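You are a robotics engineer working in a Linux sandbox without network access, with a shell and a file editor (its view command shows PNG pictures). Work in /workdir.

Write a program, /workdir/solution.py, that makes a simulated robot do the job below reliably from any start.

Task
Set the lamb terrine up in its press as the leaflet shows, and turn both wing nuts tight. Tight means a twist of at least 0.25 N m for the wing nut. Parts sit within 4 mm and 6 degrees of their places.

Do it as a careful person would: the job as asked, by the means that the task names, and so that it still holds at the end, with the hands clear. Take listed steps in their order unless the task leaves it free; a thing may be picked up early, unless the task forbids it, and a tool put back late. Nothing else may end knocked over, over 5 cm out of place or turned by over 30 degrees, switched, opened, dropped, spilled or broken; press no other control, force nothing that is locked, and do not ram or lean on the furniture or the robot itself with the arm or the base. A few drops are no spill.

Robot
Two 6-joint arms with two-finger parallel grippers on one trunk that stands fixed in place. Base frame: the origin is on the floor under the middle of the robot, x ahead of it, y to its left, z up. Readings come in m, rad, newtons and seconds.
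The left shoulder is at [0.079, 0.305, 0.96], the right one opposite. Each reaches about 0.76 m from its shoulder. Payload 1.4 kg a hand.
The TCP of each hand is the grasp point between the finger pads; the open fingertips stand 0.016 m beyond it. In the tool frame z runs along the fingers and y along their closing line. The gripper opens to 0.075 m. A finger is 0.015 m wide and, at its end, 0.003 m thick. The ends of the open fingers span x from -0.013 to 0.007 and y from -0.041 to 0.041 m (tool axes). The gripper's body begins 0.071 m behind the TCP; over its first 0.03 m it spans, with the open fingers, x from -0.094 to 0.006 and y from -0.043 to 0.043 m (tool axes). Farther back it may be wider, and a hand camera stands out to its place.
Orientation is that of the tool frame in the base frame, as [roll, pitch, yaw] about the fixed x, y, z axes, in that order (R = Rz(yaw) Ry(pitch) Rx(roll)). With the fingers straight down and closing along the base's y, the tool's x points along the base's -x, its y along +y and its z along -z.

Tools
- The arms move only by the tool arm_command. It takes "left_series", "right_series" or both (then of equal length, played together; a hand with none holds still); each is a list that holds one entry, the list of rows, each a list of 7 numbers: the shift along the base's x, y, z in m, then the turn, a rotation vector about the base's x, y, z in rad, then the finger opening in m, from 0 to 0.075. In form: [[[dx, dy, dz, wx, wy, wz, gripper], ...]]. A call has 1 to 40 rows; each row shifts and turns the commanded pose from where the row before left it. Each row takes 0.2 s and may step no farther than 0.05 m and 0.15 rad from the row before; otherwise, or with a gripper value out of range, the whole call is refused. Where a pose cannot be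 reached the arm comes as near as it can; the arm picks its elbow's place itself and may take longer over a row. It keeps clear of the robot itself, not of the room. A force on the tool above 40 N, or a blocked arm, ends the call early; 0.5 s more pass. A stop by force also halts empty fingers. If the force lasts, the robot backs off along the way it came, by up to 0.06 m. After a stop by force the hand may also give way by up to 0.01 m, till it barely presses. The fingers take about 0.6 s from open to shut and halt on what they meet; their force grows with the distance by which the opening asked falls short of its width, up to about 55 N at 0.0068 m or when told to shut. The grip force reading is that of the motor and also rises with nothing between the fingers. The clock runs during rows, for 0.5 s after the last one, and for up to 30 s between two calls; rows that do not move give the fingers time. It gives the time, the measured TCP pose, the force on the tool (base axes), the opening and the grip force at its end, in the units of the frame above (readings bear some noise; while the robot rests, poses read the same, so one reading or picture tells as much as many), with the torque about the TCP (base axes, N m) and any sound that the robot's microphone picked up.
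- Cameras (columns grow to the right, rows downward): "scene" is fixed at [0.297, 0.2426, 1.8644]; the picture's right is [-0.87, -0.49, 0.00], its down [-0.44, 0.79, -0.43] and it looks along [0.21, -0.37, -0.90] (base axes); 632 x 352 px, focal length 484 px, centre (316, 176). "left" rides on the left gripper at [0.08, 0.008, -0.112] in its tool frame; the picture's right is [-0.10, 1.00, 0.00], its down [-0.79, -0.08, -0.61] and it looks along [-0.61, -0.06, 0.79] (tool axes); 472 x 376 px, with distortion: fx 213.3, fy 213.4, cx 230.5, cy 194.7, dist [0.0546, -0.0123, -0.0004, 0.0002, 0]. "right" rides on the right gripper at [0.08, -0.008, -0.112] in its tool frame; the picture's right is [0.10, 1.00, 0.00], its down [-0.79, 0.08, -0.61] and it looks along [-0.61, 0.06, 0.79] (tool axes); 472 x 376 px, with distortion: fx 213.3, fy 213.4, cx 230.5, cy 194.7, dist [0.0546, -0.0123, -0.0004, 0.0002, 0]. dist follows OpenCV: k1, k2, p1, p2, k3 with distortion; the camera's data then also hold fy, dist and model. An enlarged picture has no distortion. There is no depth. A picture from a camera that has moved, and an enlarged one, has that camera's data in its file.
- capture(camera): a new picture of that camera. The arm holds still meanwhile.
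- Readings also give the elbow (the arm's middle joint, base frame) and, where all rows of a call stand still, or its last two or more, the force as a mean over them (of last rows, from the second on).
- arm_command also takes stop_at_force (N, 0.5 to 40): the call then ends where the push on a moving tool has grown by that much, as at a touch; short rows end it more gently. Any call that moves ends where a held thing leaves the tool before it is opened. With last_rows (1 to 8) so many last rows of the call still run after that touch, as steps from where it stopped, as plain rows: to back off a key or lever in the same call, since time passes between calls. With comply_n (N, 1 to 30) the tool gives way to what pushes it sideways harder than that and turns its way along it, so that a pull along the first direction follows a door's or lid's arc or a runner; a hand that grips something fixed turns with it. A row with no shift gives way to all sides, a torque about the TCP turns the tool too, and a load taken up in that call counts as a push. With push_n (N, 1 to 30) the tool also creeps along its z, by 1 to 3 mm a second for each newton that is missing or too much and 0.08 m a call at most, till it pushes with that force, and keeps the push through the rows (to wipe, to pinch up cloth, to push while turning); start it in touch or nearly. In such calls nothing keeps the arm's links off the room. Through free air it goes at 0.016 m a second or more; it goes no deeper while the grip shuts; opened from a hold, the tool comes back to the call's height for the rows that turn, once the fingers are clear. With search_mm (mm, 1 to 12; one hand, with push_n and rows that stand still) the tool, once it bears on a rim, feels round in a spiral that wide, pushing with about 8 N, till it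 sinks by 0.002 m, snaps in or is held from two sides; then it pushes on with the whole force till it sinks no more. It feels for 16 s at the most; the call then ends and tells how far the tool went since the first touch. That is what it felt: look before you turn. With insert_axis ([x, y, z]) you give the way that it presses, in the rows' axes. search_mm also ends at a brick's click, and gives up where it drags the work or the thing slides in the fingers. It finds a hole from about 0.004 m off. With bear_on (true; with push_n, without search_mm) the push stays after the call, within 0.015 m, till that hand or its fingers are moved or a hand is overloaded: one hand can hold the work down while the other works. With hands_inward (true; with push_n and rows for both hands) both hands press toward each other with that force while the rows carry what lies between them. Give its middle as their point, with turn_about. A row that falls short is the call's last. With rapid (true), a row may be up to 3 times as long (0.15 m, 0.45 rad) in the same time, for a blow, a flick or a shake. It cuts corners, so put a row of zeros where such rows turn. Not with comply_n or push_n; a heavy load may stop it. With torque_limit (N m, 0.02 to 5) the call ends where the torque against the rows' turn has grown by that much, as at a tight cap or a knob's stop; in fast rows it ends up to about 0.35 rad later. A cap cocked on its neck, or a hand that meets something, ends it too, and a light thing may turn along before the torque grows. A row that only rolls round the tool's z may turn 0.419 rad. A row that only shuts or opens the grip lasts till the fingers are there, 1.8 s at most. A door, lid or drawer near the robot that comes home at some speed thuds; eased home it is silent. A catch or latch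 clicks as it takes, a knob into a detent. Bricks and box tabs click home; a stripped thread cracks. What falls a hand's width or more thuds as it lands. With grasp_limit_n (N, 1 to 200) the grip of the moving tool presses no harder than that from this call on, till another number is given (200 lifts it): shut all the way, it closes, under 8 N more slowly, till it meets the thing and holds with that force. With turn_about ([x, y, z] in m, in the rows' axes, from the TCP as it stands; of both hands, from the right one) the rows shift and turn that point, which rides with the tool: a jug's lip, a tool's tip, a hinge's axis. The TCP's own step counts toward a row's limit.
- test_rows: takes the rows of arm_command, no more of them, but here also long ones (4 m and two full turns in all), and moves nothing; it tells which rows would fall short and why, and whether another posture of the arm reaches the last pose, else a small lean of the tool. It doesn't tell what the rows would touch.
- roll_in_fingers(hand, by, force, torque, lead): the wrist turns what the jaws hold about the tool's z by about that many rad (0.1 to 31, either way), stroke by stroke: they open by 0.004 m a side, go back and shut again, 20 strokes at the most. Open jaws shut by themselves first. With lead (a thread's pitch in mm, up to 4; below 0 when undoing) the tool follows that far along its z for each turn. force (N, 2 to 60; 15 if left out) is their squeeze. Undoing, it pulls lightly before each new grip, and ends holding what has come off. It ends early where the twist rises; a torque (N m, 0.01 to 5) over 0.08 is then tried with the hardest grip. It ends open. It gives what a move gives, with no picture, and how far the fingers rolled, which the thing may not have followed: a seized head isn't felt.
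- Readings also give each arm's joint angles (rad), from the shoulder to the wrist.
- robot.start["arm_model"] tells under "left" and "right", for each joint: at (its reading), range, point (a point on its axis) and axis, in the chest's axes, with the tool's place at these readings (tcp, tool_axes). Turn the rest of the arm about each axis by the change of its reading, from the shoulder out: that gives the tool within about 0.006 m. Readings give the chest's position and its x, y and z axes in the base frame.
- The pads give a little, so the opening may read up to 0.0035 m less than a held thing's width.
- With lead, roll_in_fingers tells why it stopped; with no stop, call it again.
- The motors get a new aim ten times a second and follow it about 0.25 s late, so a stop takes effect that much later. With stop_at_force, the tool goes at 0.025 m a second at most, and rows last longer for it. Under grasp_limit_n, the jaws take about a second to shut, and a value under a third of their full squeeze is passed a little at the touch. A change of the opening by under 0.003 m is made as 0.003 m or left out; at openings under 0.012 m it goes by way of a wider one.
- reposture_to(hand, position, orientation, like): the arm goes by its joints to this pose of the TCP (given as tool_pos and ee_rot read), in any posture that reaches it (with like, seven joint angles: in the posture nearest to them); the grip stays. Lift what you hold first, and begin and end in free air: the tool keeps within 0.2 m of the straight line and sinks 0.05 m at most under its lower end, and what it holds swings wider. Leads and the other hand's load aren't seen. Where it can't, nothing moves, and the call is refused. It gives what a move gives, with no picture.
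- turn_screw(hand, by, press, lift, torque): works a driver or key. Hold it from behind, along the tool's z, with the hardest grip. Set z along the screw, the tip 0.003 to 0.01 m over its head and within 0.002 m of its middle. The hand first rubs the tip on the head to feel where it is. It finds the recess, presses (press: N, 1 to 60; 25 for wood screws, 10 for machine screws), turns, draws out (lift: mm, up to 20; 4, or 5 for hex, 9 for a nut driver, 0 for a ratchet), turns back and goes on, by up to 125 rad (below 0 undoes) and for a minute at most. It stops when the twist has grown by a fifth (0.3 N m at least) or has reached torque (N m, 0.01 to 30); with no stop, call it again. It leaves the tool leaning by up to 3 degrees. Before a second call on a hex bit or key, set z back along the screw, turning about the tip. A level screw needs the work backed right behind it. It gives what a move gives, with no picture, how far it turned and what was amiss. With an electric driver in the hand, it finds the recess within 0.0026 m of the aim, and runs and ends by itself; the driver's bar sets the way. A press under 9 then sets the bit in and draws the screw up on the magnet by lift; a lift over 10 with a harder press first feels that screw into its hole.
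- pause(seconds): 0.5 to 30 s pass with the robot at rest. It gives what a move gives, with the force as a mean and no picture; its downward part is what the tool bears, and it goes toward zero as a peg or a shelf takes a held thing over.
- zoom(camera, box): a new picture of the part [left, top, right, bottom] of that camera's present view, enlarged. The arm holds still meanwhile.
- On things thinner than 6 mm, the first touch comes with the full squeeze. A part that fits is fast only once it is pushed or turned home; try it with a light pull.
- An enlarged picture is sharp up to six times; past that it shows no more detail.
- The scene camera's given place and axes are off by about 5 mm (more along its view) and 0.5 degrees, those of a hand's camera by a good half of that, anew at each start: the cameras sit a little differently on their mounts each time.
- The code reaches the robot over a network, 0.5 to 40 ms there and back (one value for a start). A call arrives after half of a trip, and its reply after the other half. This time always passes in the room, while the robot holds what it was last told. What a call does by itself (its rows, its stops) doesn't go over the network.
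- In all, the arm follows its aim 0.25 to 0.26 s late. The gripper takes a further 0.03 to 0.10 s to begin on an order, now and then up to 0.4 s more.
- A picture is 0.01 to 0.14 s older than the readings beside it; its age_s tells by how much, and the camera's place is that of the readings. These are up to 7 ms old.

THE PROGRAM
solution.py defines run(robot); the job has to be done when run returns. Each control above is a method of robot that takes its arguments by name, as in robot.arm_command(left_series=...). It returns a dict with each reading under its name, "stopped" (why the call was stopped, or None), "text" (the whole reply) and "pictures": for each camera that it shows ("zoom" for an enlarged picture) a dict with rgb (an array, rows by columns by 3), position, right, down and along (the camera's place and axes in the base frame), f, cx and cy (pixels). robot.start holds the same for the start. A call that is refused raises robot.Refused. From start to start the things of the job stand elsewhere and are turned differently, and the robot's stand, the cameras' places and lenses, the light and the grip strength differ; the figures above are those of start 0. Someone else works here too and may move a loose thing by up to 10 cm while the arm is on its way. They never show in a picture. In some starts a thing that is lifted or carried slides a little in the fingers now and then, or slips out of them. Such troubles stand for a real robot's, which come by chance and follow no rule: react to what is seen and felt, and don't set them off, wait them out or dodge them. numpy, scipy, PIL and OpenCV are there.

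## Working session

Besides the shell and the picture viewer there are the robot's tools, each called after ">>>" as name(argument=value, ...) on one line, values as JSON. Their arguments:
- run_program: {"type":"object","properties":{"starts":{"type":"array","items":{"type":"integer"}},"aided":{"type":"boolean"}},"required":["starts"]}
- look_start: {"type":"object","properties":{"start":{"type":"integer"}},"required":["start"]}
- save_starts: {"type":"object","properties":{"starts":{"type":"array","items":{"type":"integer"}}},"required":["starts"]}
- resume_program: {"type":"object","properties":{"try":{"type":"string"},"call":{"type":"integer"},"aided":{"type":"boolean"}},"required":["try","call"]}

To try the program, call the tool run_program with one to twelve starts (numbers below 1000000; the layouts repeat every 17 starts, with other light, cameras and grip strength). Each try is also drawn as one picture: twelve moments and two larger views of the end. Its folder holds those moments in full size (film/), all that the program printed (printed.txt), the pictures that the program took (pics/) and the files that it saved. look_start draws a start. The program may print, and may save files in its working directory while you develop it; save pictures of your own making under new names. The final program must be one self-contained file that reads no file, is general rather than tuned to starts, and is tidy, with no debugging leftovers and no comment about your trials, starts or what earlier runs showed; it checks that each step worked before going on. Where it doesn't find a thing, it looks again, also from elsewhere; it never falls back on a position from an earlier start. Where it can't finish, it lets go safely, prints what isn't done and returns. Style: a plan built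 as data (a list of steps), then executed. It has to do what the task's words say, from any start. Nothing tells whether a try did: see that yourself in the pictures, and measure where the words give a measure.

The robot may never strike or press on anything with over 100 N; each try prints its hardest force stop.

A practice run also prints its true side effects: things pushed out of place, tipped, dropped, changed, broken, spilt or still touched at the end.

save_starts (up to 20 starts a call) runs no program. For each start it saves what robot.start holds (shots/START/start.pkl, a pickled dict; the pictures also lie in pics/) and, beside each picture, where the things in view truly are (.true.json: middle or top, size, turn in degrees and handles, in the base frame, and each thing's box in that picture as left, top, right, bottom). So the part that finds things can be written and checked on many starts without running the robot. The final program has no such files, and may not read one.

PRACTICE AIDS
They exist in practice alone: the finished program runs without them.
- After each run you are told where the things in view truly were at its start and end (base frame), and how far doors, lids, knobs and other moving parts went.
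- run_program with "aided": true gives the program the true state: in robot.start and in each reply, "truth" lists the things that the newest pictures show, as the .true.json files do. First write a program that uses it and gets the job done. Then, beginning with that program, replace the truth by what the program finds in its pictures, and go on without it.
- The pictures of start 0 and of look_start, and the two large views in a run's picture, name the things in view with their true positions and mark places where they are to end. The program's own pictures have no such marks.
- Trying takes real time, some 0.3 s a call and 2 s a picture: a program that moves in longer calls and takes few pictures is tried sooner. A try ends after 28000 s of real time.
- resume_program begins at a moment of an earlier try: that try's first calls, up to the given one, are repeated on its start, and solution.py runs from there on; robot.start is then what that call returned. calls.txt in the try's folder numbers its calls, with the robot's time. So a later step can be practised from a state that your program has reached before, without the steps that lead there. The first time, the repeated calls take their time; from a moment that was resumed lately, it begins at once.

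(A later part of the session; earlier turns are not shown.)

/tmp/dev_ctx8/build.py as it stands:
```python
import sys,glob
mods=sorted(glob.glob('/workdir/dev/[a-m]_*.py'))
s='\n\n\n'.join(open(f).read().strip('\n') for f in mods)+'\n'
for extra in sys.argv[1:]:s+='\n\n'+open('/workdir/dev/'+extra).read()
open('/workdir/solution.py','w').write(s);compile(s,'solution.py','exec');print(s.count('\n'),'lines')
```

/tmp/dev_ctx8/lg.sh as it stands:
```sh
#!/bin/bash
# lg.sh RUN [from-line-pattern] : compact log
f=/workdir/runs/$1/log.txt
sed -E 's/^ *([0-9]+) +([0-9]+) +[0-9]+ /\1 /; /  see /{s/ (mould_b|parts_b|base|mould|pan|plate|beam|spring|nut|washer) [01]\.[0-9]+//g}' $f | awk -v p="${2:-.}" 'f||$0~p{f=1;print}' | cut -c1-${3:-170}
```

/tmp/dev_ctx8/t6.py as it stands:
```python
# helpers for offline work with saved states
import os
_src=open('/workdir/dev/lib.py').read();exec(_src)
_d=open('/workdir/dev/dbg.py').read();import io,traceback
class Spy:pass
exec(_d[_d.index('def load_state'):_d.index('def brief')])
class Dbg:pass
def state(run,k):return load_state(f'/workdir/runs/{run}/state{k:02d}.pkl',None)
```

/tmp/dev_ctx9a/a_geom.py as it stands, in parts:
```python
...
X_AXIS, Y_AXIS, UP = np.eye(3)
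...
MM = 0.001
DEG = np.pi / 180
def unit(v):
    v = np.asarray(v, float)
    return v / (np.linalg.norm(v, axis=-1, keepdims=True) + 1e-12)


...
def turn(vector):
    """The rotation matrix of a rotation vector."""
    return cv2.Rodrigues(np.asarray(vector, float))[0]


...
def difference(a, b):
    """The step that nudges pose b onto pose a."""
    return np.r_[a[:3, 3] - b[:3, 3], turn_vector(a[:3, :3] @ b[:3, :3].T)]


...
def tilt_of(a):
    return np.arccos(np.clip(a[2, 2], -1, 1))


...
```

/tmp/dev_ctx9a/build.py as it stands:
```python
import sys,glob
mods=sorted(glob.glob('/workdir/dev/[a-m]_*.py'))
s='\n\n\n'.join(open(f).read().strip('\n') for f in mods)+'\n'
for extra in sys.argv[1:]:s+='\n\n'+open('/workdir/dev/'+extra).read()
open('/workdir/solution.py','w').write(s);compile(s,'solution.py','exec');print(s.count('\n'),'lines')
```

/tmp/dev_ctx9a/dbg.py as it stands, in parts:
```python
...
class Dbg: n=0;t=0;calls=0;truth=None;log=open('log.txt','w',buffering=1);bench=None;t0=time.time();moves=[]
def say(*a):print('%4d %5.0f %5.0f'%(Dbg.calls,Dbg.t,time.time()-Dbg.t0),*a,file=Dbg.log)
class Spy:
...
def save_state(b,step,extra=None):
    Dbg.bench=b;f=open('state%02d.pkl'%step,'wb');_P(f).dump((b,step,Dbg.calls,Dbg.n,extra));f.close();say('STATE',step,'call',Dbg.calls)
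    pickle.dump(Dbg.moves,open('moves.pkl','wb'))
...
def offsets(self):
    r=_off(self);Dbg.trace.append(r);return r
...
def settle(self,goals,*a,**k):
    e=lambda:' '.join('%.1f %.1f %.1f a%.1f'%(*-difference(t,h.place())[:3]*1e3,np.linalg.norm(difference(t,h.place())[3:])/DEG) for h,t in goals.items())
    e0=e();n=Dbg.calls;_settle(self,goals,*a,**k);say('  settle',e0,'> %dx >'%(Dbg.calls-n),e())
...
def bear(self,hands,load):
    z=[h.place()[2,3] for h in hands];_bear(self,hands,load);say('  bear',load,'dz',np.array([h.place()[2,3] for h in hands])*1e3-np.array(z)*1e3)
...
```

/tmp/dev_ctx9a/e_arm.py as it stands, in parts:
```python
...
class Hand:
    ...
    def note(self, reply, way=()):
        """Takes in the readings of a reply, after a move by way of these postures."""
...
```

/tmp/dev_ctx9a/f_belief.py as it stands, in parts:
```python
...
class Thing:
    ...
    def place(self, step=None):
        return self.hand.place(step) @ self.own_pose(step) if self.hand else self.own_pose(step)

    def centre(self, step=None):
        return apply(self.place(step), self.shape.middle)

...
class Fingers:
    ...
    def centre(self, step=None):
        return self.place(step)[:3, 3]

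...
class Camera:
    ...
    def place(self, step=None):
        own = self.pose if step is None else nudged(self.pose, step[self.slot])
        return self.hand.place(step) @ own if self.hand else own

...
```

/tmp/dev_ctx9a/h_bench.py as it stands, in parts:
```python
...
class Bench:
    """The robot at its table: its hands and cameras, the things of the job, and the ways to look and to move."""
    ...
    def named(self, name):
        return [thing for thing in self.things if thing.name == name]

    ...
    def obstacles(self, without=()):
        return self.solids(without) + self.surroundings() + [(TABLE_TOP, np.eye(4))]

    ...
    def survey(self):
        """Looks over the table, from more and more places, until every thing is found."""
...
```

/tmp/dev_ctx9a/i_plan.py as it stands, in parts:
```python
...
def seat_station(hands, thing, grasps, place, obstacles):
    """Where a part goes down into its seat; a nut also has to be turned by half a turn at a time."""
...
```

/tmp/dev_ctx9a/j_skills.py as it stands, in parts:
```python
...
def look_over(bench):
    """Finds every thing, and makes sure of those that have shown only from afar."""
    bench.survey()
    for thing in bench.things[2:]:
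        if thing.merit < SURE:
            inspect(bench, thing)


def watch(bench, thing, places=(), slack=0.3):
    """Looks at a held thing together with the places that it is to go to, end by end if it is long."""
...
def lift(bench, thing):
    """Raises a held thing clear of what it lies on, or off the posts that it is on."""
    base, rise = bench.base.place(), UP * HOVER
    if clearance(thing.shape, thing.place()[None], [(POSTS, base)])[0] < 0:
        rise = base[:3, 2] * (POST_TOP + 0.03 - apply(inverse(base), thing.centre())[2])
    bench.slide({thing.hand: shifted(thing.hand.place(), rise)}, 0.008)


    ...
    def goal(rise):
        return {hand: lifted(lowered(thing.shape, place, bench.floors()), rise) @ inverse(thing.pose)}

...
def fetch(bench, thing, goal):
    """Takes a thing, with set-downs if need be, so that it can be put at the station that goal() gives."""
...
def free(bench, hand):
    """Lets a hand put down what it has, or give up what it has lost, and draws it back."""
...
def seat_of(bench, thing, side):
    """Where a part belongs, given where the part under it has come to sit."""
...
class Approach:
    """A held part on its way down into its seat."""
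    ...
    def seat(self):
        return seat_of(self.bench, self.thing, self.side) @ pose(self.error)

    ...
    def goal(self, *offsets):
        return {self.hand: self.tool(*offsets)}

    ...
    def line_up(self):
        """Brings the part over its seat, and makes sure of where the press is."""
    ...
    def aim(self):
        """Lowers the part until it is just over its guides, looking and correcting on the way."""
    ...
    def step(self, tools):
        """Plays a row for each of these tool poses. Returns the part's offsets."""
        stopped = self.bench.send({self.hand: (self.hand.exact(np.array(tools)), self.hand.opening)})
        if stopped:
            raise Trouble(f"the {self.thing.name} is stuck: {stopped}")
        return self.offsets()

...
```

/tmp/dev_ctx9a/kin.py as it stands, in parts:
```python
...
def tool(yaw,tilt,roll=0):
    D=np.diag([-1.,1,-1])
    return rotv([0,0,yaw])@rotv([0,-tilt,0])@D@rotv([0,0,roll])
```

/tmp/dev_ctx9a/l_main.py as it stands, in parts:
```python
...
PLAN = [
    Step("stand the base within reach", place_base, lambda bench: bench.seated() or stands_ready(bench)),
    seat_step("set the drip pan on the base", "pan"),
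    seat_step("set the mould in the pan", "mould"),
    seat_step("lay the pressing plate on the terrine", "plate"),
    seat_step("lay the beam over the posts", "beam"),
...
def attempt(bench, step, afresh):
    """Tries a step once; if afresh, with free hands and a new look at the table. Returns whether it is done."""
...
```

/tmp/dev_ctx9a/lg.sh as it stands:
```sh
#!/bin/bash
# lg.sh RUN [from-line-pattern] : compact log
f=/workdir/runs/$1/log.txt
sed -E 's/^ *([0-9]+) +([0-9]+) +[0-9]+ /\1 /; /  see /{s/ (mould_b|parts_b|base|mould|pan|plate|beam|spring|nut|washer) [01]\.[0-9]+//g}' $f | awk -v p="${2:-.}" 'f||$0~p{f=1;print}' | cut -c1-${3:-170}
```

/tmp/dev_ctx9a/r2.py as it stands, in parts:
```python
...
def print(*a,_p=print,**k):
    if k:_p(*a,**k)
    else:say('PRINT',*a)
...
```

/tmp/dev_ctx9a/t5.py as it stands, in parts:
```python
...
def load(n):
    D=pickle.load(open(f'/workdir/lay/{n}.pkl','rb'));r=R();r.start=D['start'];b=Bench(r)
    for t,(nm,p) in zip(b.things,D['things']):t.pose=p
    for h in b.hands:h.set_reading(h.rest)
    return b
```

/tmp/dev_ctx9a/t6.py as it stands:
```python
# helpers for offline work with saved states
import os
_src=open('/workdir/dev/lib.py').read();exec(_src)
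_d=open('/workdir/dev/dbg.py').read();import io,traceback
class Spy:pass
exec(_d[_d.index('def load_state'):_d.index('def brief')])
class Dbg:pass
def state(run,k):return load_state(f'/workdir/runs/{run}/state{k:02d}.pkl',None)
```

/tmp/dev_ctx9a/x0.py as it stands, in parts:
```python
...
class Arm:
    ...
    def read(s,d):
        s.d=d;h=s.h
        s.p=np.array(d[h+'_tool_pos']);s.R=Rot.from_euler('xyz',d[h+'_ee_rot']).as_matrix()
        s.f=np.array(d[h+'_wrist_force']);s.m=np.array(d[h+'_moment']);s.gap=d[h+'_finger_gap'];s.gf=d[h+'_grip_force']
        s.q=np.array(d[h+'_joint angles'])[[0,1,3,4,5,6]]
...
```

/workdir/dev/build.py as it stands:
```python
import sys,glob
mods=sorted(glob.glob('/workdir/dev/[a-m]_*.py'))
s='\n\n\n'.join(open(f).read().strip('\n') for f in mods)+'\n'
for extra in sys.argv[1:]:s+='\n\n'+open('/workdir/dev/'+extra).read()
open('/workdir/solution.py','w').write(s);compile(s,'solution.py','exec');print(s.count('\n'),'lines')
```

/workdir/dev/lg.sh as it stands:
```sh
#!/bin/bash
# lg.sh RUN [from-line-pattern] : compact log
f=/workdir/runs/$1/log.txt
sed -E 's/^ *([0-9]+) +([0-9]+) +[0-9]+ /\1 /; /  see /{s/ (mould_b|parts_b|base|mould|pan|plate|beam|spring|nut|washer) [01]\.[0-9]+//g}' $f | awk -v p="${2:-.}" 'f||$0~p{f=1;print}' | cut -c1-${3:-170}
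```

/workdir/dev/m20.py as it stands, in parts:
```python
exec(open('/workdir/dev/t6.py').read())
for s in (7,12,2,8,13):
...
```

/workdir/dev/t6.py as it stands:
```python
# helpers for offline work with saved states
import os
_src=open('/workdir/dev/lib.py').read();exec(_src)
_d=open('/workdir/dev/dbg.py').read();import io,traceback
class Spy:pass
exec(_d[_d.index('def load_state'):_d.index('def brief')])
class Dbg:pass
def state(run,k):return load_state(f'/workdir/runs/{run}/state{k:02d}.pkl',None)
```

View /tmp/v.png

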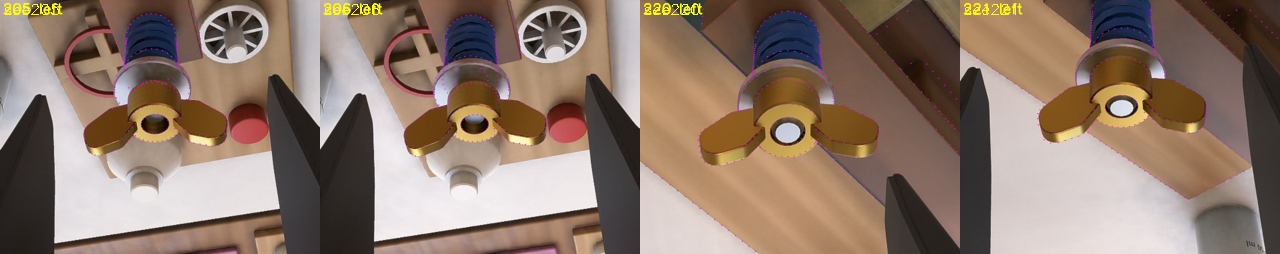

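```bash
cd /workdir/dev && for s in 12 2 8 13; do echo "== $s"; ./lg.sh 022_start$s "STEP run the wing" | grep -E "turn_nut|wind 1|STOPPED" | sed -E 's/.*turn_nut.*/\n--/; s/.*STOPPED stopped in row ([0-9]+).*(torque|left the).*/[STOP\1 \2]/; s/.*wind [0-9]+ off .* yaw ([-0-9.]+) M \[ *[-0-9.]+ +[-0-9.]+ +([-0-9.]+) *\].*lag7 ([-0-9.]+) gap.* h ([-0-9.]+)/h\4:\2,\3,\1°/' | tr '\n' ' ' | sed 's/--/\n/g'; echo; done; for s in 7 12 2 8 13; do ./lg.sh 022_start$s "STEP start the first" 200 | awk '/STEP run/{exit}1' | grep -E "start_nut|feel_in|touch|wind [0-9]|bear 0.7|PRINT" | sed -E 's/ off .* yaw/ yaw/; s/ F \[.*gap/ gap/' | cut -c1-150; echo; done
```

```text
== 12
 
 h8.5:0.07,-0.008,1.0° h8.3:0.07,-0.004,1.1° h7.3:0.1,-0.007,1.2° h7.0:0.09,-0.004,1.0° h6.0:0.08,-0.006,1.2° h6.2:0.05,-0.007,0.9° h5.1:0.08,-0.006,1.2° h4.7:0.03,-0.005,1.2° h3.9:0.09,-0.005,1.2° h3.0:0.03,-0.006,1.2° h2.6:0.09,-0.010,1.5° h1.6:0.09,-0.004,1.1°  
 h6.8:0.09,-0.003,0.5° h7.9:0.08,-0.012,1.7° h6.7:0.11,-0.006,1.3° h6.4:0.13,-0.004,1.1° h6.0:0.08,-0.008,1.3° h4.6:0.11,-0.007,1.4° h3.3:0.06,-0.005,1.4° h3.3:0.12,-0.003,1.4° h3.1:0.14,-0.009,2.0° h2.4:0.24,-0.013,2.5° h2.0:0.24,-0.021,3.0° [STOP30 torque] h1.4:-0.12,0.000,19.2°  
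 [STOP2 torque] h2.0:-0.34,0.000,178.3°  
 [STOP3 torque] h-0.4:-0.02,0.000,10.4° 
== 2
 
 h4.9:0.05,-0.015,0.7° h4.3:0.07,-0.011,1.1° h3.9:0.13,-0.003,0.3° h3.4:0.04,-0.003,0.7° h3.0:0.07,-0.007,0.8° h2.3:0.07,-0.012,1.3° h1.5:0.09,-0.010,1.0°  
 h7.5:0.06,-0.008,0.5° h7.9:0.09,-0.008,1.0° h7.4:0.11,-0.004,1.0° h6.7:0.1,-0.007,0.9° h6.6:0.07,-0.006,1.0° h5.3:0.08,-0.007,0.8° h4.7:0.07,0.000,0.5° h4.4:0.07,-0.001,1.0° h3.7:0.13,-0.005,1.1° h3.1:0.09,0.000,0.8° h2.6:0.09,0.000,0.9° h2.0:0.09,0.002,0.8° h0.9:0.14,-0.010,1.7°  
 h0.8:0.06,-0.001,1.0°  
 [STOP25 torque] h0.7:-0.09,0.000,46.7°  
 [STOP8 torque] h-0.2:-0.13,0.000,148.3°  
 [STOP3 torque] 
== 8
 
 h7.1:0.1,-0.009,1.1° h6.8:0.08,-0.014,1.1° h6.1:0.11,-0.009,0.9° h5.7:0.11,-0.014,1.4° h5.2:0.11,-0.008,1.2° h4.7:0.12,-0.013,1.5° h3.6:0.09,-0.010,1.3° [STOP3 left the]  
 h3.3:0.09,-0.012,0.5° h2.4:0.09,-0.013,1.3° h1.8:0.09,-0.010,1.1°  
 h7.9:0.07,-0.011,0.8° h7.9:0.06,-0.014,1.6° h7.5:0.11,-0.011,1.5° h6.4:0.14,-0.012,1.0° h5.4:0.11,-0.005,1.1° h4.7:0.1,-0.007,1.2° h4.5:0.11,-0.011,1.0° h3.5:0.13,-0.013,1.3° h2.9:0.11,-0.010,1.6° [STOP3 left the]  
 h2.0:0.08,-0.008,0.5° h0.9:0.11,-0.012,1.5°  
 h2.6:0.16,-0.014,1.2° h2.1:0.19,-0.026,2.3° [STOP4 torque] h2.1:-0.04,0.000,170.4° 
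== 13
 
 h6.1:0.09,-0.007,0.9° h5.3:0.1,0.001,1.0° h4.7:0.09,-0.002,1.3° h4.6:0.08,0.003,0.7° h3.9:0.07,-0.004,1.2° h3.2:0.13,0.002,0.9° h2.8:0.1,0.002,1.2° h2.6:0.09,0.007,1.0° h2.4:0.11,0.008,0.8° h1.0:0.1,0.010,1.0°  
 h8.9:0.1,0.014,0.3° h8.6:0.1,0.006,1.3° h8.3:0.09,0.014,1.0° h7.4:0.12,0.016,0.8° h6.8:0.1,0.011,0.8° h6.3:0.13,0.010,1.3° h6.3:0.04,0.009,1.1° h5.4:0.11,0.016,0.9° h4.6:0.09,0.018,0.8° h3.6:0.11,0.012,1.1° h3.5:0.08,0.017,0.8° [STOP25 torque] h3.2:-0.1,0.000,50.4°  
 h0.1:0.34,-0.045,1.5°  
 [STOP2 torque]  
 [STOP7 torque] h0.8:-0.07,0.000,158.4°  
 [STOP2 torque] 
695 start_nut nut 1
714   touch [-1.85  0.48  2.09] 1 13.1(0,-5)
720   feel_in True 7 15.1(-1,1) 15.1(-1,1) 14.1(-1,-1) 12.8(-0,-1) 9.8(0,1) 9.5(-0,1) 9.0(-0,1)
722   wind 180 yaw 0.5 M [-0.09 -0.36  0.1 ] gap 41.6 h 9.2
723   bear 0.7 dz [-0.29]
784 start_nut nut -1
800   touch [-0.92  0.93  1.43] 1 12.4(-2,-3)
807   feel_in True 8 15.0(1,-0) 14.2(1,-1) 13.9(0,-0) 11.0(0,1) 10.6(0,1) 10.6(0,0) 10.7(0,0) 8.0(1,1)
809   wind 180 yaw 0.8 M [0.08 0.13 0.1 ] gap 41.6 h 9.6
810   bear 0.7 dz [-0.08]

668 start_nut nut 1
682   touch [-2.11  0.57  2.46] 1 13.5(-1,-5)
692   feel_in True 11 15.5(-0,0) 15.5(-0,0) 15.5(-0,0) 15.4(0,-1) 13.7(0,0) 13.0(-0,-0) 11.3(1,0) 11.0(0,-0) 10.1(-0,0) 9.3(0,-1) 7.8(0,-0)
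694   wind 180 yaw 0.8 M [-0.08  0.02  0.1 ] gap 41.6 h 9.9
695   bear 0.7 dz [-0.85]
749 start_nut nut -1
766   touch [-1.12  0.81  1.56] 1 12.6(-1,-4)
810   feel_in True 45 15.0(0,0) 12.9(-1,-0) 11.3(-0,-1) 11.6(-1,-0) 11.6(1,-1) 11.7(1,-1) 11.7(1,2) 11.6(-4,1) 11.6(1,-4) 11.8(3,-4) 11.4(3,0) 8.6(2,1
812   wind 180 yaw 0.6 M [-0.03 -0.04  0.14] gap 41.8 h 7.7
813   bear 0.7 dz [-0.]

833 start_nut nut 1
850   touch [-1.91  0.47  2.24] 1 13.2(-0,-5)
857   feel_in True 8 16.4(-0,0) 16.4(-0,0) 16.1(0,0) 13.9(-0,-0) 11.7(0,0) 10.4(0,1) 10.3(0,-0) 8.5(0,0)
859   wind 180 yaw 0.5 M [ 0.03 -0.12  0.16] gap 41.6 h 8.9
860   bear 0.7 dz [-0.05]
883 PRINT start the second wing nut: the fingers missed the nut
972 start_nut nut -1
987   touch [-1.05  1.47  2.06] 1 13.1(-3,-4)
1031   feel_in False 45 15.5(1,-0) 14.5(-0,-1) 10.7(-0,-0) 10.7(-0,0) 11.7(-1,-1) 11.3(1,-1) 11.1(1,2) 11.7(-3,3) 12.2(-1,-3) 11.3(1,-4) 11.2(4,-1) 10
1033   wind 180 yaw 0.4 M [0.01 0.06 0.01] gap 41.8 h 11.9
1034   bear 0.7 dz [14.5]
1048   touch [-1.7   1.63  2.51] 1 13.5(-4,-3)
1091   feel_in False 44 15.2(0,-0) 12.9(-1,1) 10.6(0,0) 11.0(-0,1) 11.1(0,-1) 11.0(1,-1) 10.9(-1,4) 11.1(-3,-0) 11.3(0,-4) 11.2(3,-4) 11.2(3,0) 10.7(1
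1093   wind 180 yaw 0.4 M [0.04 0.01 0.06] gap 41.8 h 14.0
1094   bear 0.7 dz [16.17]
1113   touch [-1.85  1.81  2.73] 1 13.7(-4,-5)
1155   feel_in True 43 16.4(0,0) 12.3(0,0) 10.7(-1,-0) 10.6(-0,0) 10.8(0,-1) 10.7(1,-1) 10.3(0,-0) 10.4(-2,3) 10.7(-1,1) 10.6(1,-4) 10.5(2,-4) 7.1(3,-
1157   wind 180 yaw 1.3 M [0.29 0.32 0.09] gap 41.8 h 9.0
1158   bear 0.7 dz [-0.45]

660 start_nut nut 1
678   touch [-1.55  0.42  1.85] 1 12.8(-1,-5)
709   feel_in True 32 15.3(-0,0) 14.8(-0,0) 11.7(0,-0) 11.3(0,-1) 11.0(-1,-0) 11.0(-0,-0) 11.1(1,-0) 11.3(1,0) 11.1(-0,0) 10.6(-2,1) 9.1(-3,0) 8.8(-2,
711   wind 180 yaw 0.7 M [-0.19 -0.37  0.09] gap 41.8 h 10.0
712   bear 0.7 dz [-0.38]
766 start_nut nut -1
784   touch [-1.32  1.27  2.1 ] 1 13.1(-2,-4)
794   feel_in True 11 16.7(-0,1) 16.7(-0,1) 15.1(-0,0) 15.3(-0,0) 14.9(-1,-1) 11.1(1,-0) 10.7(0,0) 10.7(1,-0) 10.6(1,-0) 9.3(1,-0) 7.9(1,0)
796   wind 180 yaw 0.7 M [-0.06  0.04  0.11] gap 41.8 h 9.9
797   bear 0.7 dz [-0.49]

681 PRINT start the first wing nut: the fingers missed the nut
779 start_nut nut 1
797   touch [-2.53  0.7   2.87] 1 13.9(-1,-6)
804   feel_in True 8 15.6(-0,-0) 15.4(0,-0) 14.6(0,-0) 14.3(0,-1) 12.5(-1,-1) 11.1(-0,0) 9.6(-0,0) 7.5(-0,1)
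806   wind 180 yaw 0.5 M [-0.01  0.34  0.12] gap 41.8 h 10.0
807   bear 0.7 dz [-0.28]
866 start_nut nut -1
884   touch [-1.58  1.59  2.47] 1 13.5(-4,-6)
925   feel_in True 42 16.5(-0,1) 16.0(-1,-0) 10.7(-1,0) 10.7(0,-0) 10.6(-0,0) 10.5(1,-1) 10.8(0,0) 10.7(-1,3) 10.7(-2,-1) 10.8(-0,-5) 10.5(3,-3) 7.8(3
927   wind 180 yaw 0.7 M [0.02 0.2  0.13] gap 41.8 h 8.8
928   bear 0.7 dz [-0.41]
```

```bash
cd /workdir/dev && cat > /tmp/tt.py <<'E'
import pickle,re,numpy as np
for s in (7,12,2,8,13):
    L=open(f'/workdir/runs/022_start{s}/log.txt').read().split('\n');on=False;last=None
    for l in L:
        if ' start_nut' in l:on=True;print(s,l[17:])
        if 'STEP' in l:on=False
        if on and ' see ' in l:last=int(l.split()[4])
        if on and ('touch' in l):
            D=pickle.load(open(f'/workdir/runs/022_start{s}/look{last:03d}.pkl','rb'))
            print('   ',last,' '.join(f'{n}{v}' for n,p,su,w,v in D['things'] if n in('nut','washer','base') and su),l[19:45],'tool y/z in nut',[np.round((np.linalg.inv(p)@D['tool'])[:3,2],2) for n,p,su,w,v in D['things'] if w])
        if on and 'feel_in' in l:print('       ',l.split()[4:6],l.split()[-2:])
E
python /tmp/tt.py
```

```text
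7 start_nut nut 1
    164 nut(5 10 2|0/1) washer(6 11 1|1/0) touch [-1.85  0.48  2.09]  tool y/z in nut [array([-0.01, -0.16, -0.99])]
        ['True', '7'] ['9.5(-0,1)', '9.0(-0,1)']
7 start_nut nut -1
    183 base(5 10 -0|0/0) nut(6 7 1|0/1) washer(6 8 1|1/0) touch [-0.92  0.93  1.43]  tool y/z in nut [array([-0.02, -0.16, -0.99])]
        ['True', '8'] ['10.7(0,0)', '8.0(1,1)']
12 start_nut nut 1
    154 nut(10 4 3|0/0) washer(10 4 2|1/0) touch [-2.11  0.57  2.46]  tool y/z in nut [array([-0.01, -0.16, -0.99])]
        ['True', '11'] ['9.3(0,-1)', '7.8(0,-0)']
12 start_nut nut -1
    171 base(10 2 -0|0/0) nut(8 -0 1|1/1) washer(9 1 1|1/0) touch [-1.12  0.81  1.56]  tool y/z in nut [array([ 0.03,  0.16, -0.99])]
        ['True', '45'] ['11.4(3,0)', '8.6(2,1)']
2 start_nut nut 1
    190 base(1 15 -0|0/0) nut(-5 15 2|0/1) washer(-5 15 0|1/0) touch [-1.91  0.47  2.24]  tool y/z in nut [array([ 0.  , -0.16, -0.99])]
        ['True', '8'] ['10.3(0,-0)', '8.5(0,0)']
2 start_nut nut -1
    221 base(1 15 -1|0/0) nut(6 13 2|0/0) washer(7 13 1|0/0) touch [-1.05  1.47  2.06]  tool y/z in nut [array([-0.01, -0.17, -0.99])]
        ['False', '45'] ['11.2(4,-1)', '10.9(1,5)']
    225 base(1 15 -0|0/0) nut(6 12 3|0/1) washer(7 13 1|0/0) touch [-1.7   1.63  2.51]  tool y/z in nut [array([-0.  , -0.21, -0.98])]
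        ['False', '44'] ['11.2(3,0)', '10.7(1,5)']
    229 base(1 15 -0|0/0) nut(6 12 3|0/0) washer(7 13 1|0/0) touch [-1.85  1.81  2.73]  tool y/z in nut [array([-0.  , -0.21, -0.98])]
        ['True', '43'] ['10.5(2,-4)', '7.1(3,-0)']
8 start_nut nut 1
    156 base(9 2 -0|0/0) nut(8 2 2|1/0) washer(9 2 1|1/0) touch [-1.55  0.42  1.85]  tool y/z in nut [array([-0.  , -0.16, -0.99])]
        ['True', '32'] ['9.1(-3,0)', '8.8(-2,0)']
8 start_nut nut -1
    173 base(10 2 -0|0/0) nut(9 -1 1|1/1) washer(9 -1 1|0/0) touch [-1.32  1.27  2.1 ]  tool y/z in nut [array([ 0.01, -0.16, -0.99])]
        ['True', '11'] ['9.3(1,-0)', '7.9(1,0)']
13 start_nut nut 1
    182 base(2 2 -1|0/0) nut(1 -0 2|0/1) washer(2 2 0|1/0) touch [-2.53  0.7   2.87]  tool y/z in nut [array([-0.01, -0.16, -0.99])]
        ['True', '8'] ['9.6(-0,0)', '7.5(-0,1)']
13 start_nut nut -1
    199 base(2 2 -1|0/0) nut(1 -1 2|1/0) washer(4 1 -0|1/0) touch [-1.58  1.59  2.47]  tool y/z in nut [array([-0.  , -0.16, -0.99])]
        ['True', '42'] ['10.5(3,-3)', '7.8(3,-1)']
```

```bash
cd /workdir/dev && cat plot.py | head -30; cat > /tmp/tt.py <<'E'
exec(open('/workdir/dev/t6.py').read())
im=np.full((800,1500,3),255,np.uint8)
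for k,(s,a,e) in enumerate([(12,766,813),(2,987,1031),(2,1048,1091),(2,1113,1158),(13,884,928),(8,678,712)]):
    b=state(f'022_start{s}',99)[0];M=[m for m in pickle.load(open(f'/workdir/runs/022_start{s}/moves.pkl','rb')) if a<=m['n']<=e]
    h=[x for x in b.hands if x.name==M[0]['h']][0];R=b.base.place()[:3,:3]
    P=np.array([h.chain.tool(m['q'])[:3,3] for m in M]);P=(P-P[0])@R*1e3
    A=np.array([h.chain.tool(m['aim'])[:3,3]-h.chain.tool(m['q'])[:3,3] for m in M])@R*1e3
    o=np.array([250+500*(k%3),200+400*(k//3)]);px=(o+P[:,:2]*[36,-36]).astype(int)
    cv2.polylines(im,[px],False,(180,180,180),1);cv2.circle(im,tuple(map(int,o)),36,(0,200,0),1)
    for i,(p,u) in enumerate(zip(P,px)):cv2.circle(im,tuple(map(int,u)),3,(0,0,255) if p[2]<-5.5 else (255,0,0),-1);cv2.putText(im,'%.1f'%-p[2],tuple(map(int,u+3)),0,.38,(0,0,0))
    cv2.putText(im,f'{s} {a}',tuple(map(int,o-[240,180])),0,.6,(0,0,0))
    if k in(0,4):print(np.c_[P,A][-9:].round(1))
cv2.imwrite('/tmp/v.png',im)
E
python /tmp/tt.py
```

```text
import numpy as np,cv2
COL=[(0,0,0),(0,0,255),(255,0,0),(0,150,0),(200,0,200),(0,150,200)]
def panel(curves,w=1100,h=130,title='',x=None):
    im=np.full((h,w,3),255,np.uint8);lo=min(np.nanmin(c) for c in curves);hi=max(np.nanmax(c) for c in curves)+1e-9
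    for c,col in zip(curves,COL):
        xs=np.linspace(0,1,len(c)) if x is None else (x-x.min())/np.ptp(x)
        p=np.c_[40+xs*(w-50),h-6-(np.array(c)-lo)/(hi-lo)*(h-12)].astype(np.int32);cv2.polylines(im,[p],False,col,1,cv2.LINE_AA)
        if col!=COL[0]:
            for u in p:cv2.circle(im,tuple(int(v) for v in u),1,col,-1)
    cv2.putText(im,'%.3g'%hi,(0,12),0,.4,(0,0,0));cv2.putText(im,'%.3g'%lo,(0,h-4),0,.4,(0,0,0));cv2.putText(im,title,(0,h//2),0,.45,(0,100,0));im[-1]=128;return im
def show(ps):cv2.imwrite('/tmp/v.png',np.vstack(ps))
[[  2.3   0.4  -4.6   2.1   5.3   0.3]
 [  1.9   0.6  -4.6   1.2   6.4  -0.2]
 [  1.    2.   -4.9   0.3   6.6   0.1]
 [  0.5   1.9  -6.1  -1.4   8.    1.1]
 [  0.4   1.7  -6.8   0.    7.    0.6]
 [  0.7   1.3  -7.6   0.3   7.9   0.7]
 [  1.9  -0.1  -8.    1.2   3.4  -7.8]
 [  4.2  -1.2 -10.7   1.5   1.8  -5.8]
 [  5.7  -2.2  -9.8  -2.7  -2.4  17.7]]
[[  0.7  -5.7  -6.   -0.3   1.3  -4. ]
 [  1.3  -5.9  -6.1   1.4   2.7  -3.8]
 [  1.6  -5.6  -6.1   3.    4.2  -3.9]
 [  2.6  -4.5  -6.1   3.7   5.6  -4. ]
 [  3.6  -3.2  -6.2   3.7   6.7  -3.9]
 [  3.6  -1.7  -8.9   3.7   7.6  -1.3]
 [  4.   -2.4  -9.4   2.2   3.   -6.7]
 [  5.6  -2.7 -10.8   1.9   3.4  -6.1]
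 [  6.7  -3.5 -10.   -3.9  -5.5  16. ]]
```

View /tmp/v.png

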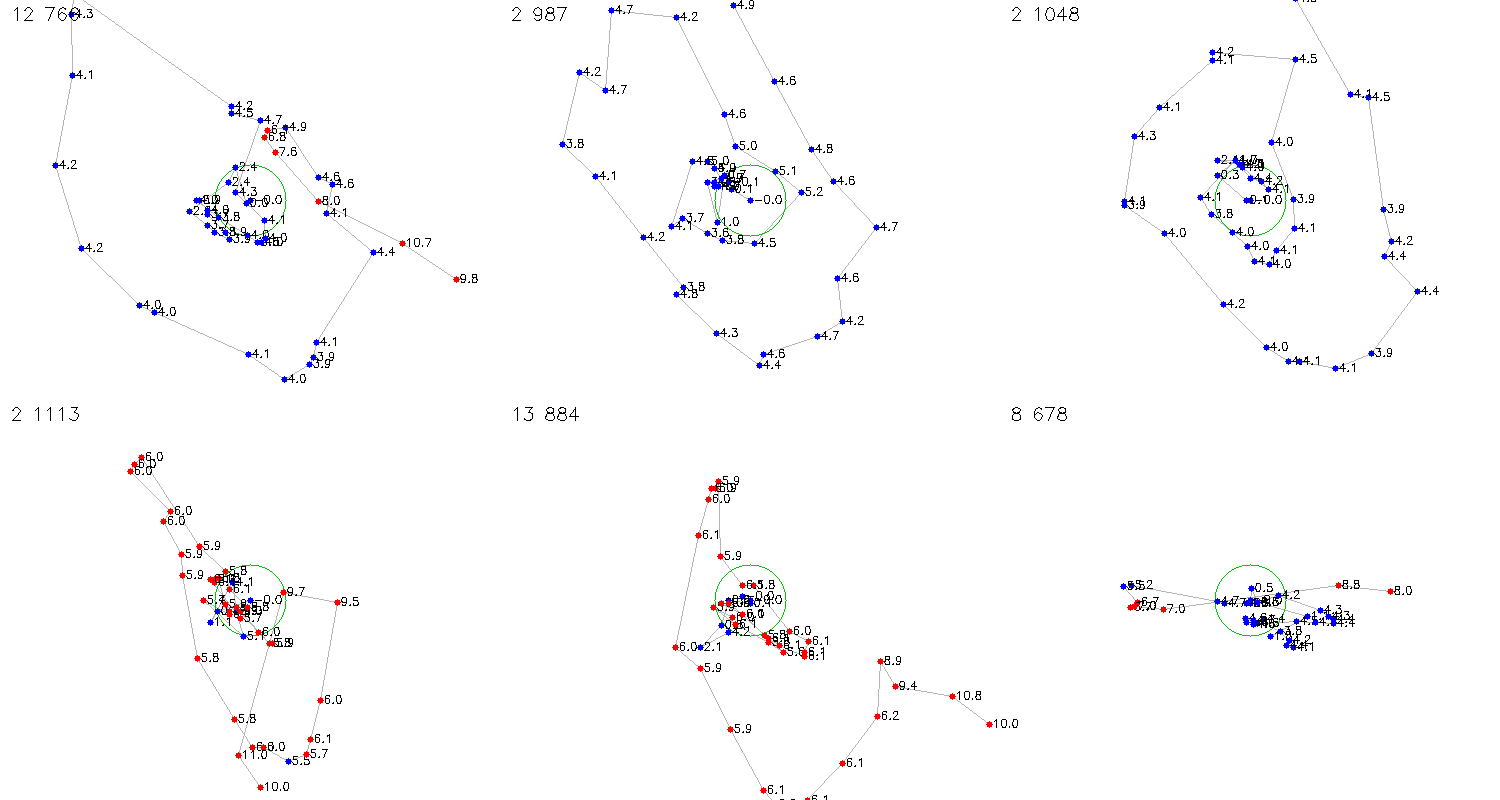

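```bash
cd /workdir; python - <<'E'
import pickle,glob
D=pickle.load(open(sorted(glob.glob('/workdir/runs/0*/survey.pkl'))[0],'rb'));print(D['truth'][3])
E
tail -5 runs/022_start7/calls.txt | cut -c1-200
```

```text
{'name': 'pressing plate', 'centre': [0.515, -0.077, 0.758], 'size': [0.142, 0.05, 0.036], 'yaw': 0.0, 'tilt': 0, 'foot_top_z': [0.74, 0.776]}
1086 1567.5 s arm_command
1087 1569.0 s arm_command
1088 1570.2 s arm_command
1089 1574.1 s arm_command
1090 1575.0 s arm_command
```

```bash
cd /workdir/dev && for s in 7 12 2 8 13; do echo "== $s"; ./lg.sh 022_start$s . 300 | awk '/STEP start the first/{exit} / insert /{printf "\n%s: ",$3} /feel_in|slide_down/{printf "%s %s %s %s; ",substr($2,1,1),substr($3,1,1),$4,$NF} /misfit/{printf "mf%s ",$4}' | sed -E 's/mf[0-9]{2,3}\.[0-9] //g'; echo; done; for s in 7 12 2 8 13; do ./lg.sh 022_start$s . 300 | grep -E "crossing" | cut -c1-150; done
```

```text
== 7

pan: f T 15 1.6(1,-0); s T 1 2.0(2,0); s T 2 0.7(1,0); mf1.8 
mould: f T 6 1.4(0,1); s T 1 1.5(2,1); s T 1 1.5(2,1); mf1.8 
plate: f T 20 7.4(1,-0); s T 1 7.8(1,1); s T 6 1.1(-1,-0); mf3.2 
beam: f T 12 52.5(-1,1); s T 12 8.6(-0,0); s T 5 1.6(-1,-0); mf0.8 
spring: f T 15 37.4(-1,-1); s T 9 5.7(0,-2); s T 2 1.4(-0,-2); mf0.5 
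spring: f T 11 36.4(0,-1); s T 8 8.9(-1,-1); s T 3 1.9(-1,-1); mf0.4 
washer: f T 15 7.9(1,0); s T 1 7.4(0,0); s T 3 0.3(-1,-1); mf0.6 
washer: f T 12 7.7(0,-1); s T 1 6.4(1,-0); s T 2 -1.1(1,-1); mf0.5 
== 12

pan: f T 26 0.9(-1,1); s T 1 1.1(-2,1); s T 1 1.1(-2,1); mf1.9 
mould: f T 7 0.4(-0,0); s T 1 0.0(1,1); s T 1 0.0(1,1); mf3.0 
plate: f T 40 6.8(3,-2); s T 1 6.6(3,-1); s F 9 3.1(2,-4); mf3.2 
beam: f T 11 52.7(-0,-0); s T 12 8.5(-1,-1); s T 4 1.5(-2,-1); mf1.6 
spring: f T 11 36.9(-1,0); s T 8 7.0(-0,0); s T 3 -0.1(-1,1); mf0.7 
spring: f T 10 37.3(0,0); s T 8 8.6(1,1); s T 3 0.9(2,0); mf0.5 
washer: f T 13 7.8(-0,-2); s T 1 8.5(0,-2); s T 2 0.7(-0,-3); mf0.5 
washer: f T 12 7.6(0,-0); s T 1 7.2(-0,0); s T 3 0.3(1,1); mf0.8 
== 2

pan: f T 24 1.0(-1,1); s T 1 1.3(-1,1); s T 1 1.3(-1,1); mf2.6 
mould: f T 7 1.5(-1,-1); s T 1 1.1(0,-1); s T 1 1.1(0,-1); mf2.0 
plate: f T 11 7.1(-0,-0); s T 1 7.4(1,-0); s F 10 3.3(1,1); mf4.4 mf1.7 mf2.0 
beam: f T 6 52.6(-0,-0); s T 12 8.4(-1,-1); s T 3 1.1(-1,0); mf0.8 
spring: f T 10 36.9(0,0); s T 8 7.1(-0,-1); s T 2 0.9(0,-1); mf0.4 
spring: f T 9 37.3(1,-0); s T 8 6.6(2,-1); s T 2 0.1(2,-1); mf0.5 
washer: f T 40 7.7(-2,0); s T 1 8.2(-1,-0); s T 3 0.5(-1,-1); mf0.5 
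washer: f T 12 8.0(1,-0); s T 1 8.1(1,-1); s T 2 -0.0(1,-0); mf0.9 
== 8

pan: f T 10 1.1(-1,0); s T 1 1.5(1,1); s T 1 1.5(1,1); mf2.0 
mould: f T 26 1.3(-3,1); s T 1 1.5(-2,1); s T 1 1.5(-2,1); mf2.4 
plate: f T 13 7.9(-1,-0); s T 1 8.0(0,0); s T 3 0.7(0,-0); mf1.8 
beam: f T 10 53.4(-1,-0); s T 12 8.9(-0,-0); s T 3 0.9(-0,0); mf0.9 
spring: f T 9 37.9(0,-0); s T 9 6.0(-0,-2); s T 3 -0.9(0,-2); mf0.3 
spring: f T 10 37.6(0,-0); s T 9 5.0(1,1); s T 7 1.7(3,2); mf0.5 
washer: f T 16 7.4(0,1); s T 1 7.3(1,1); s T 3 -0.1(1,0); mf0.6 
washer: f T 13 5.4(0,1); s T 1 5.4(-1,1); s T 2 0.3(1,1); mf0.6 
== 13

pan: f T 12 -0.3(1,0); s T 1 -0.1(1,-1); s T 1 -0.1(1,-1); mf2.1 
mould: f T 9 1.1(0,-1); s T 1 1.4(1,-1); s T 1 1.4(1,-1); mf2.5 
plate: f T 11 7.3(0,0); s T 1 7.5(1,1); s T 3 1.4(0,0); mf1.4 
beam: f T 22 53.9(-3,1); s T 13 5.9(-0,-0); s T 3 1.3(0,-1); mf1.3 
spring: f T 10 36.9(-0,-0); s T 10 6.4(-1,1); s T 4 0.9(-0,-1); mf0.6 
spring: f T 31 36.9(4,2); s T 9 5.1(3,2); s T 3 1.2(1,2); mf0.7 
washer: f T 22 7.9(-1,-2); s T 1 8.5(0,-2); s T 3 0.5(0,-2); mf0.5 
washer: f T 8 6.9(0,-1); s T 1 7.2(0,1); s T 2 -0.6(1,1); mf1.0 
418   crossing [array([-0.  , -0.01,  1.  ]), array([-0.  , -0.01,  1.  ])] rays 99 [ 0. -0.  1.]
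483   crossing [array([ 0., -0.,  1.]), array([ 0., -0.,  1.])] rays 58 [0. 0. 1.]
390   crossing [array([-0.,  0.,  1.]), array([0., 0., 1.])] rays 66 [ 0.   -0.02  1.  ]
450   crossing [array([-0., -0.,  1.]), array([-0.38, -0.67,  0.64])] rays 73 None
455   crossing [array([-0.38, -0.67,  0.64]), array([-0., -0.,  1.])] rays 64 None
459   crossing [array([-0., -0.,  1.]), array([-0., -0.,  1.])] rays 100 [-0.01 -0.01  1.  ]
189   crossing [array([0.05, 0.93, 0.37]), array([0.02, 0.91, 0.42])] rays 72 [0.03 0.9  0.43]
544   crossing [array([-0.,  0.,  1.]), array([-0.,  0.,  1.])] rays 71 [-0.01  0.02  1.  ]
604   crossing [array([ 0.04, -0.03,  1.  ]), array([-0.17, -0.01,  0.99])] rays 70 [-0.03 -0.    1.  ]
362   crossing [array([-0., -0.,  1.]), array([-0.  , -0.01,  1.  ])] rays 70 [-0.   -0.01  1.  ]
420   crossing [array([-1.  ,  0.08,  0.05]), array([-1.  ,  0.08,  0.05])] rays 46 [-1.    0.08  0.05]
128   crossing [array([0.2 , 0.83, 0.52]), array([-0.22, -0.87,  0.45])] rays 72 None
133   crossing [array([-0.22, -0.87,  0.45]), array([-0.05, -0.83,  0.55])] rays 53 [-0.08 -0.92  0.38]
418   crossing [array([-0., -0.,  1.]), array([-0.,  0.,  1.])] rays 55 [0.   0.01 1.  ]
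476   crossing [array([-0.,  0.,  1.]), array([0.  , 0.93, 0.37])] rays 75 [ 0.05 -0.06  1.  ]
```

```bash
cd /workdir/dev
cat > r6.py <<'E'
WALL=1700
def true_nut(b,nut):
    tr=[x for x in Dbg.truth or [] if x['name']=='wing nut']
    return min(tr,key=lambda x:np.linalg.norm(x['centre']-nut.centre()))['centre'] if tr else None
def s_builtin(way,c):
    hand=way.hand;way.step([way.tool(way.entry-0.003,*c)]*3)
    r=way.bench.robot.arm_command(**{hand.name+'_series':[[[0]*7]*3]},push_n=5,search_mm=4,insert_axis=[0,0,-1])
    hand.note(r);hand.aim=hand.angles;return 1
def s_rosette(way,c):
    rng=way.bench.belief.random
    for k in range(8):
        t=np.arange(1,21)/4*np.pi;a=k*2.4+t/5;cc=c+(k>0)*rng.normal(size=2)*0.001
        h=way.step([way.tool(way.entry-0.005,*(cc+0.010*np.sin(x)*np.array([np.cos(y),np.sin(y)]))) for x,y in zip(t,a)])[0]
        if h<way.entry-0.002:break
    return k+1
def s_raster(way,c):
    rad=unit((way.thing.centre()-way.hand.chain.foot)*[1,1,0])@way.seat()[:3,:3]
    for k in range(8):
        u=(turn(UP*np.pi/4*(1 if k//2%2 else -1))@rad)[:2];v=np.array([-u[1],u[0]])*(-1)**k
        t=np.arange(1,25)/4*np.pi
        h=way.step([way.tool(way.entry-0.005,*(c+0.010*np.sin(x)*u+v*0.0035*x/t[-1])) for x in t])[0]
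        if h<way.entry-0.002:break
    return k+1
def run(robot):
    spy=Spy(robot)
    try:
        b=Bench(spy);Dbg.bench=b
        any(attempt(b,PLAN[0],True) for _ in range(3))
        for _ in range(4):
            try:
                nut=max(b.named('nut'),key=lambda n:n.place()[2,2])
                fetch(b,nut,lambda:seat_station(b.hands,nut,nut.kind.grasps,seat_of(b,nut,-1),b.obstacles([nut])));break
            except Trouble as e:
                say('T',e);[free(b,h) for h in b.hands];look_over(b)
        save_state(b,0)
        for trial in range(15):
            f=(s_rosette,s_raster,s_builtin)[trial%3];hand=nut.hand
            way=Approach(b,nut,-1);way.line_up();way.aim();a=(trial//3)*1.26;c=0.0022*np.array([np.cos(a),np.sin(a)])
            b.settle(way.goal(way.entry+0.003,*c),0.7*MM);hand.trim=hand.trim*0;t0=Dbg.t;x0=true_nut(b,nut)
            h0,s0=way.step([way.tool(way.entry-k*0.001,*c) for k in (0,2,4,5)]);x1=true_nut(b,nut)
            n=f(way,c) if h0>way.entry-0.002 else 0;h,s=way.offsets();x2=true_nut(b,nut)
            watch(b,nut,[nut.place()],0.8)
            say('TRIAL',f.__name__,n,'%.0fs'%(Dbg.t-t0),'h0 %.1f'%(h0*1e3),s0[:2]*1e3,'h %.1f'%(h*1e3),s[:2]*1e3,'true',x0,x1,x2,true_nut(b,nut),'tilt %.1f'%(tilt_of(nut.place())/DEG))
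            b.bear([hand],nut.kind.load);lift(b,nut);say('lag',difference(hand.chain.tool(hand.aim),hand.read)[:3]*1e3)
    except BaseException as e:say('END',traceback.format_exc()[-700:])
np.set_printoptions(precision=3)
E
python build.py dbg.py r6.py
```

```text
2837 lines
```

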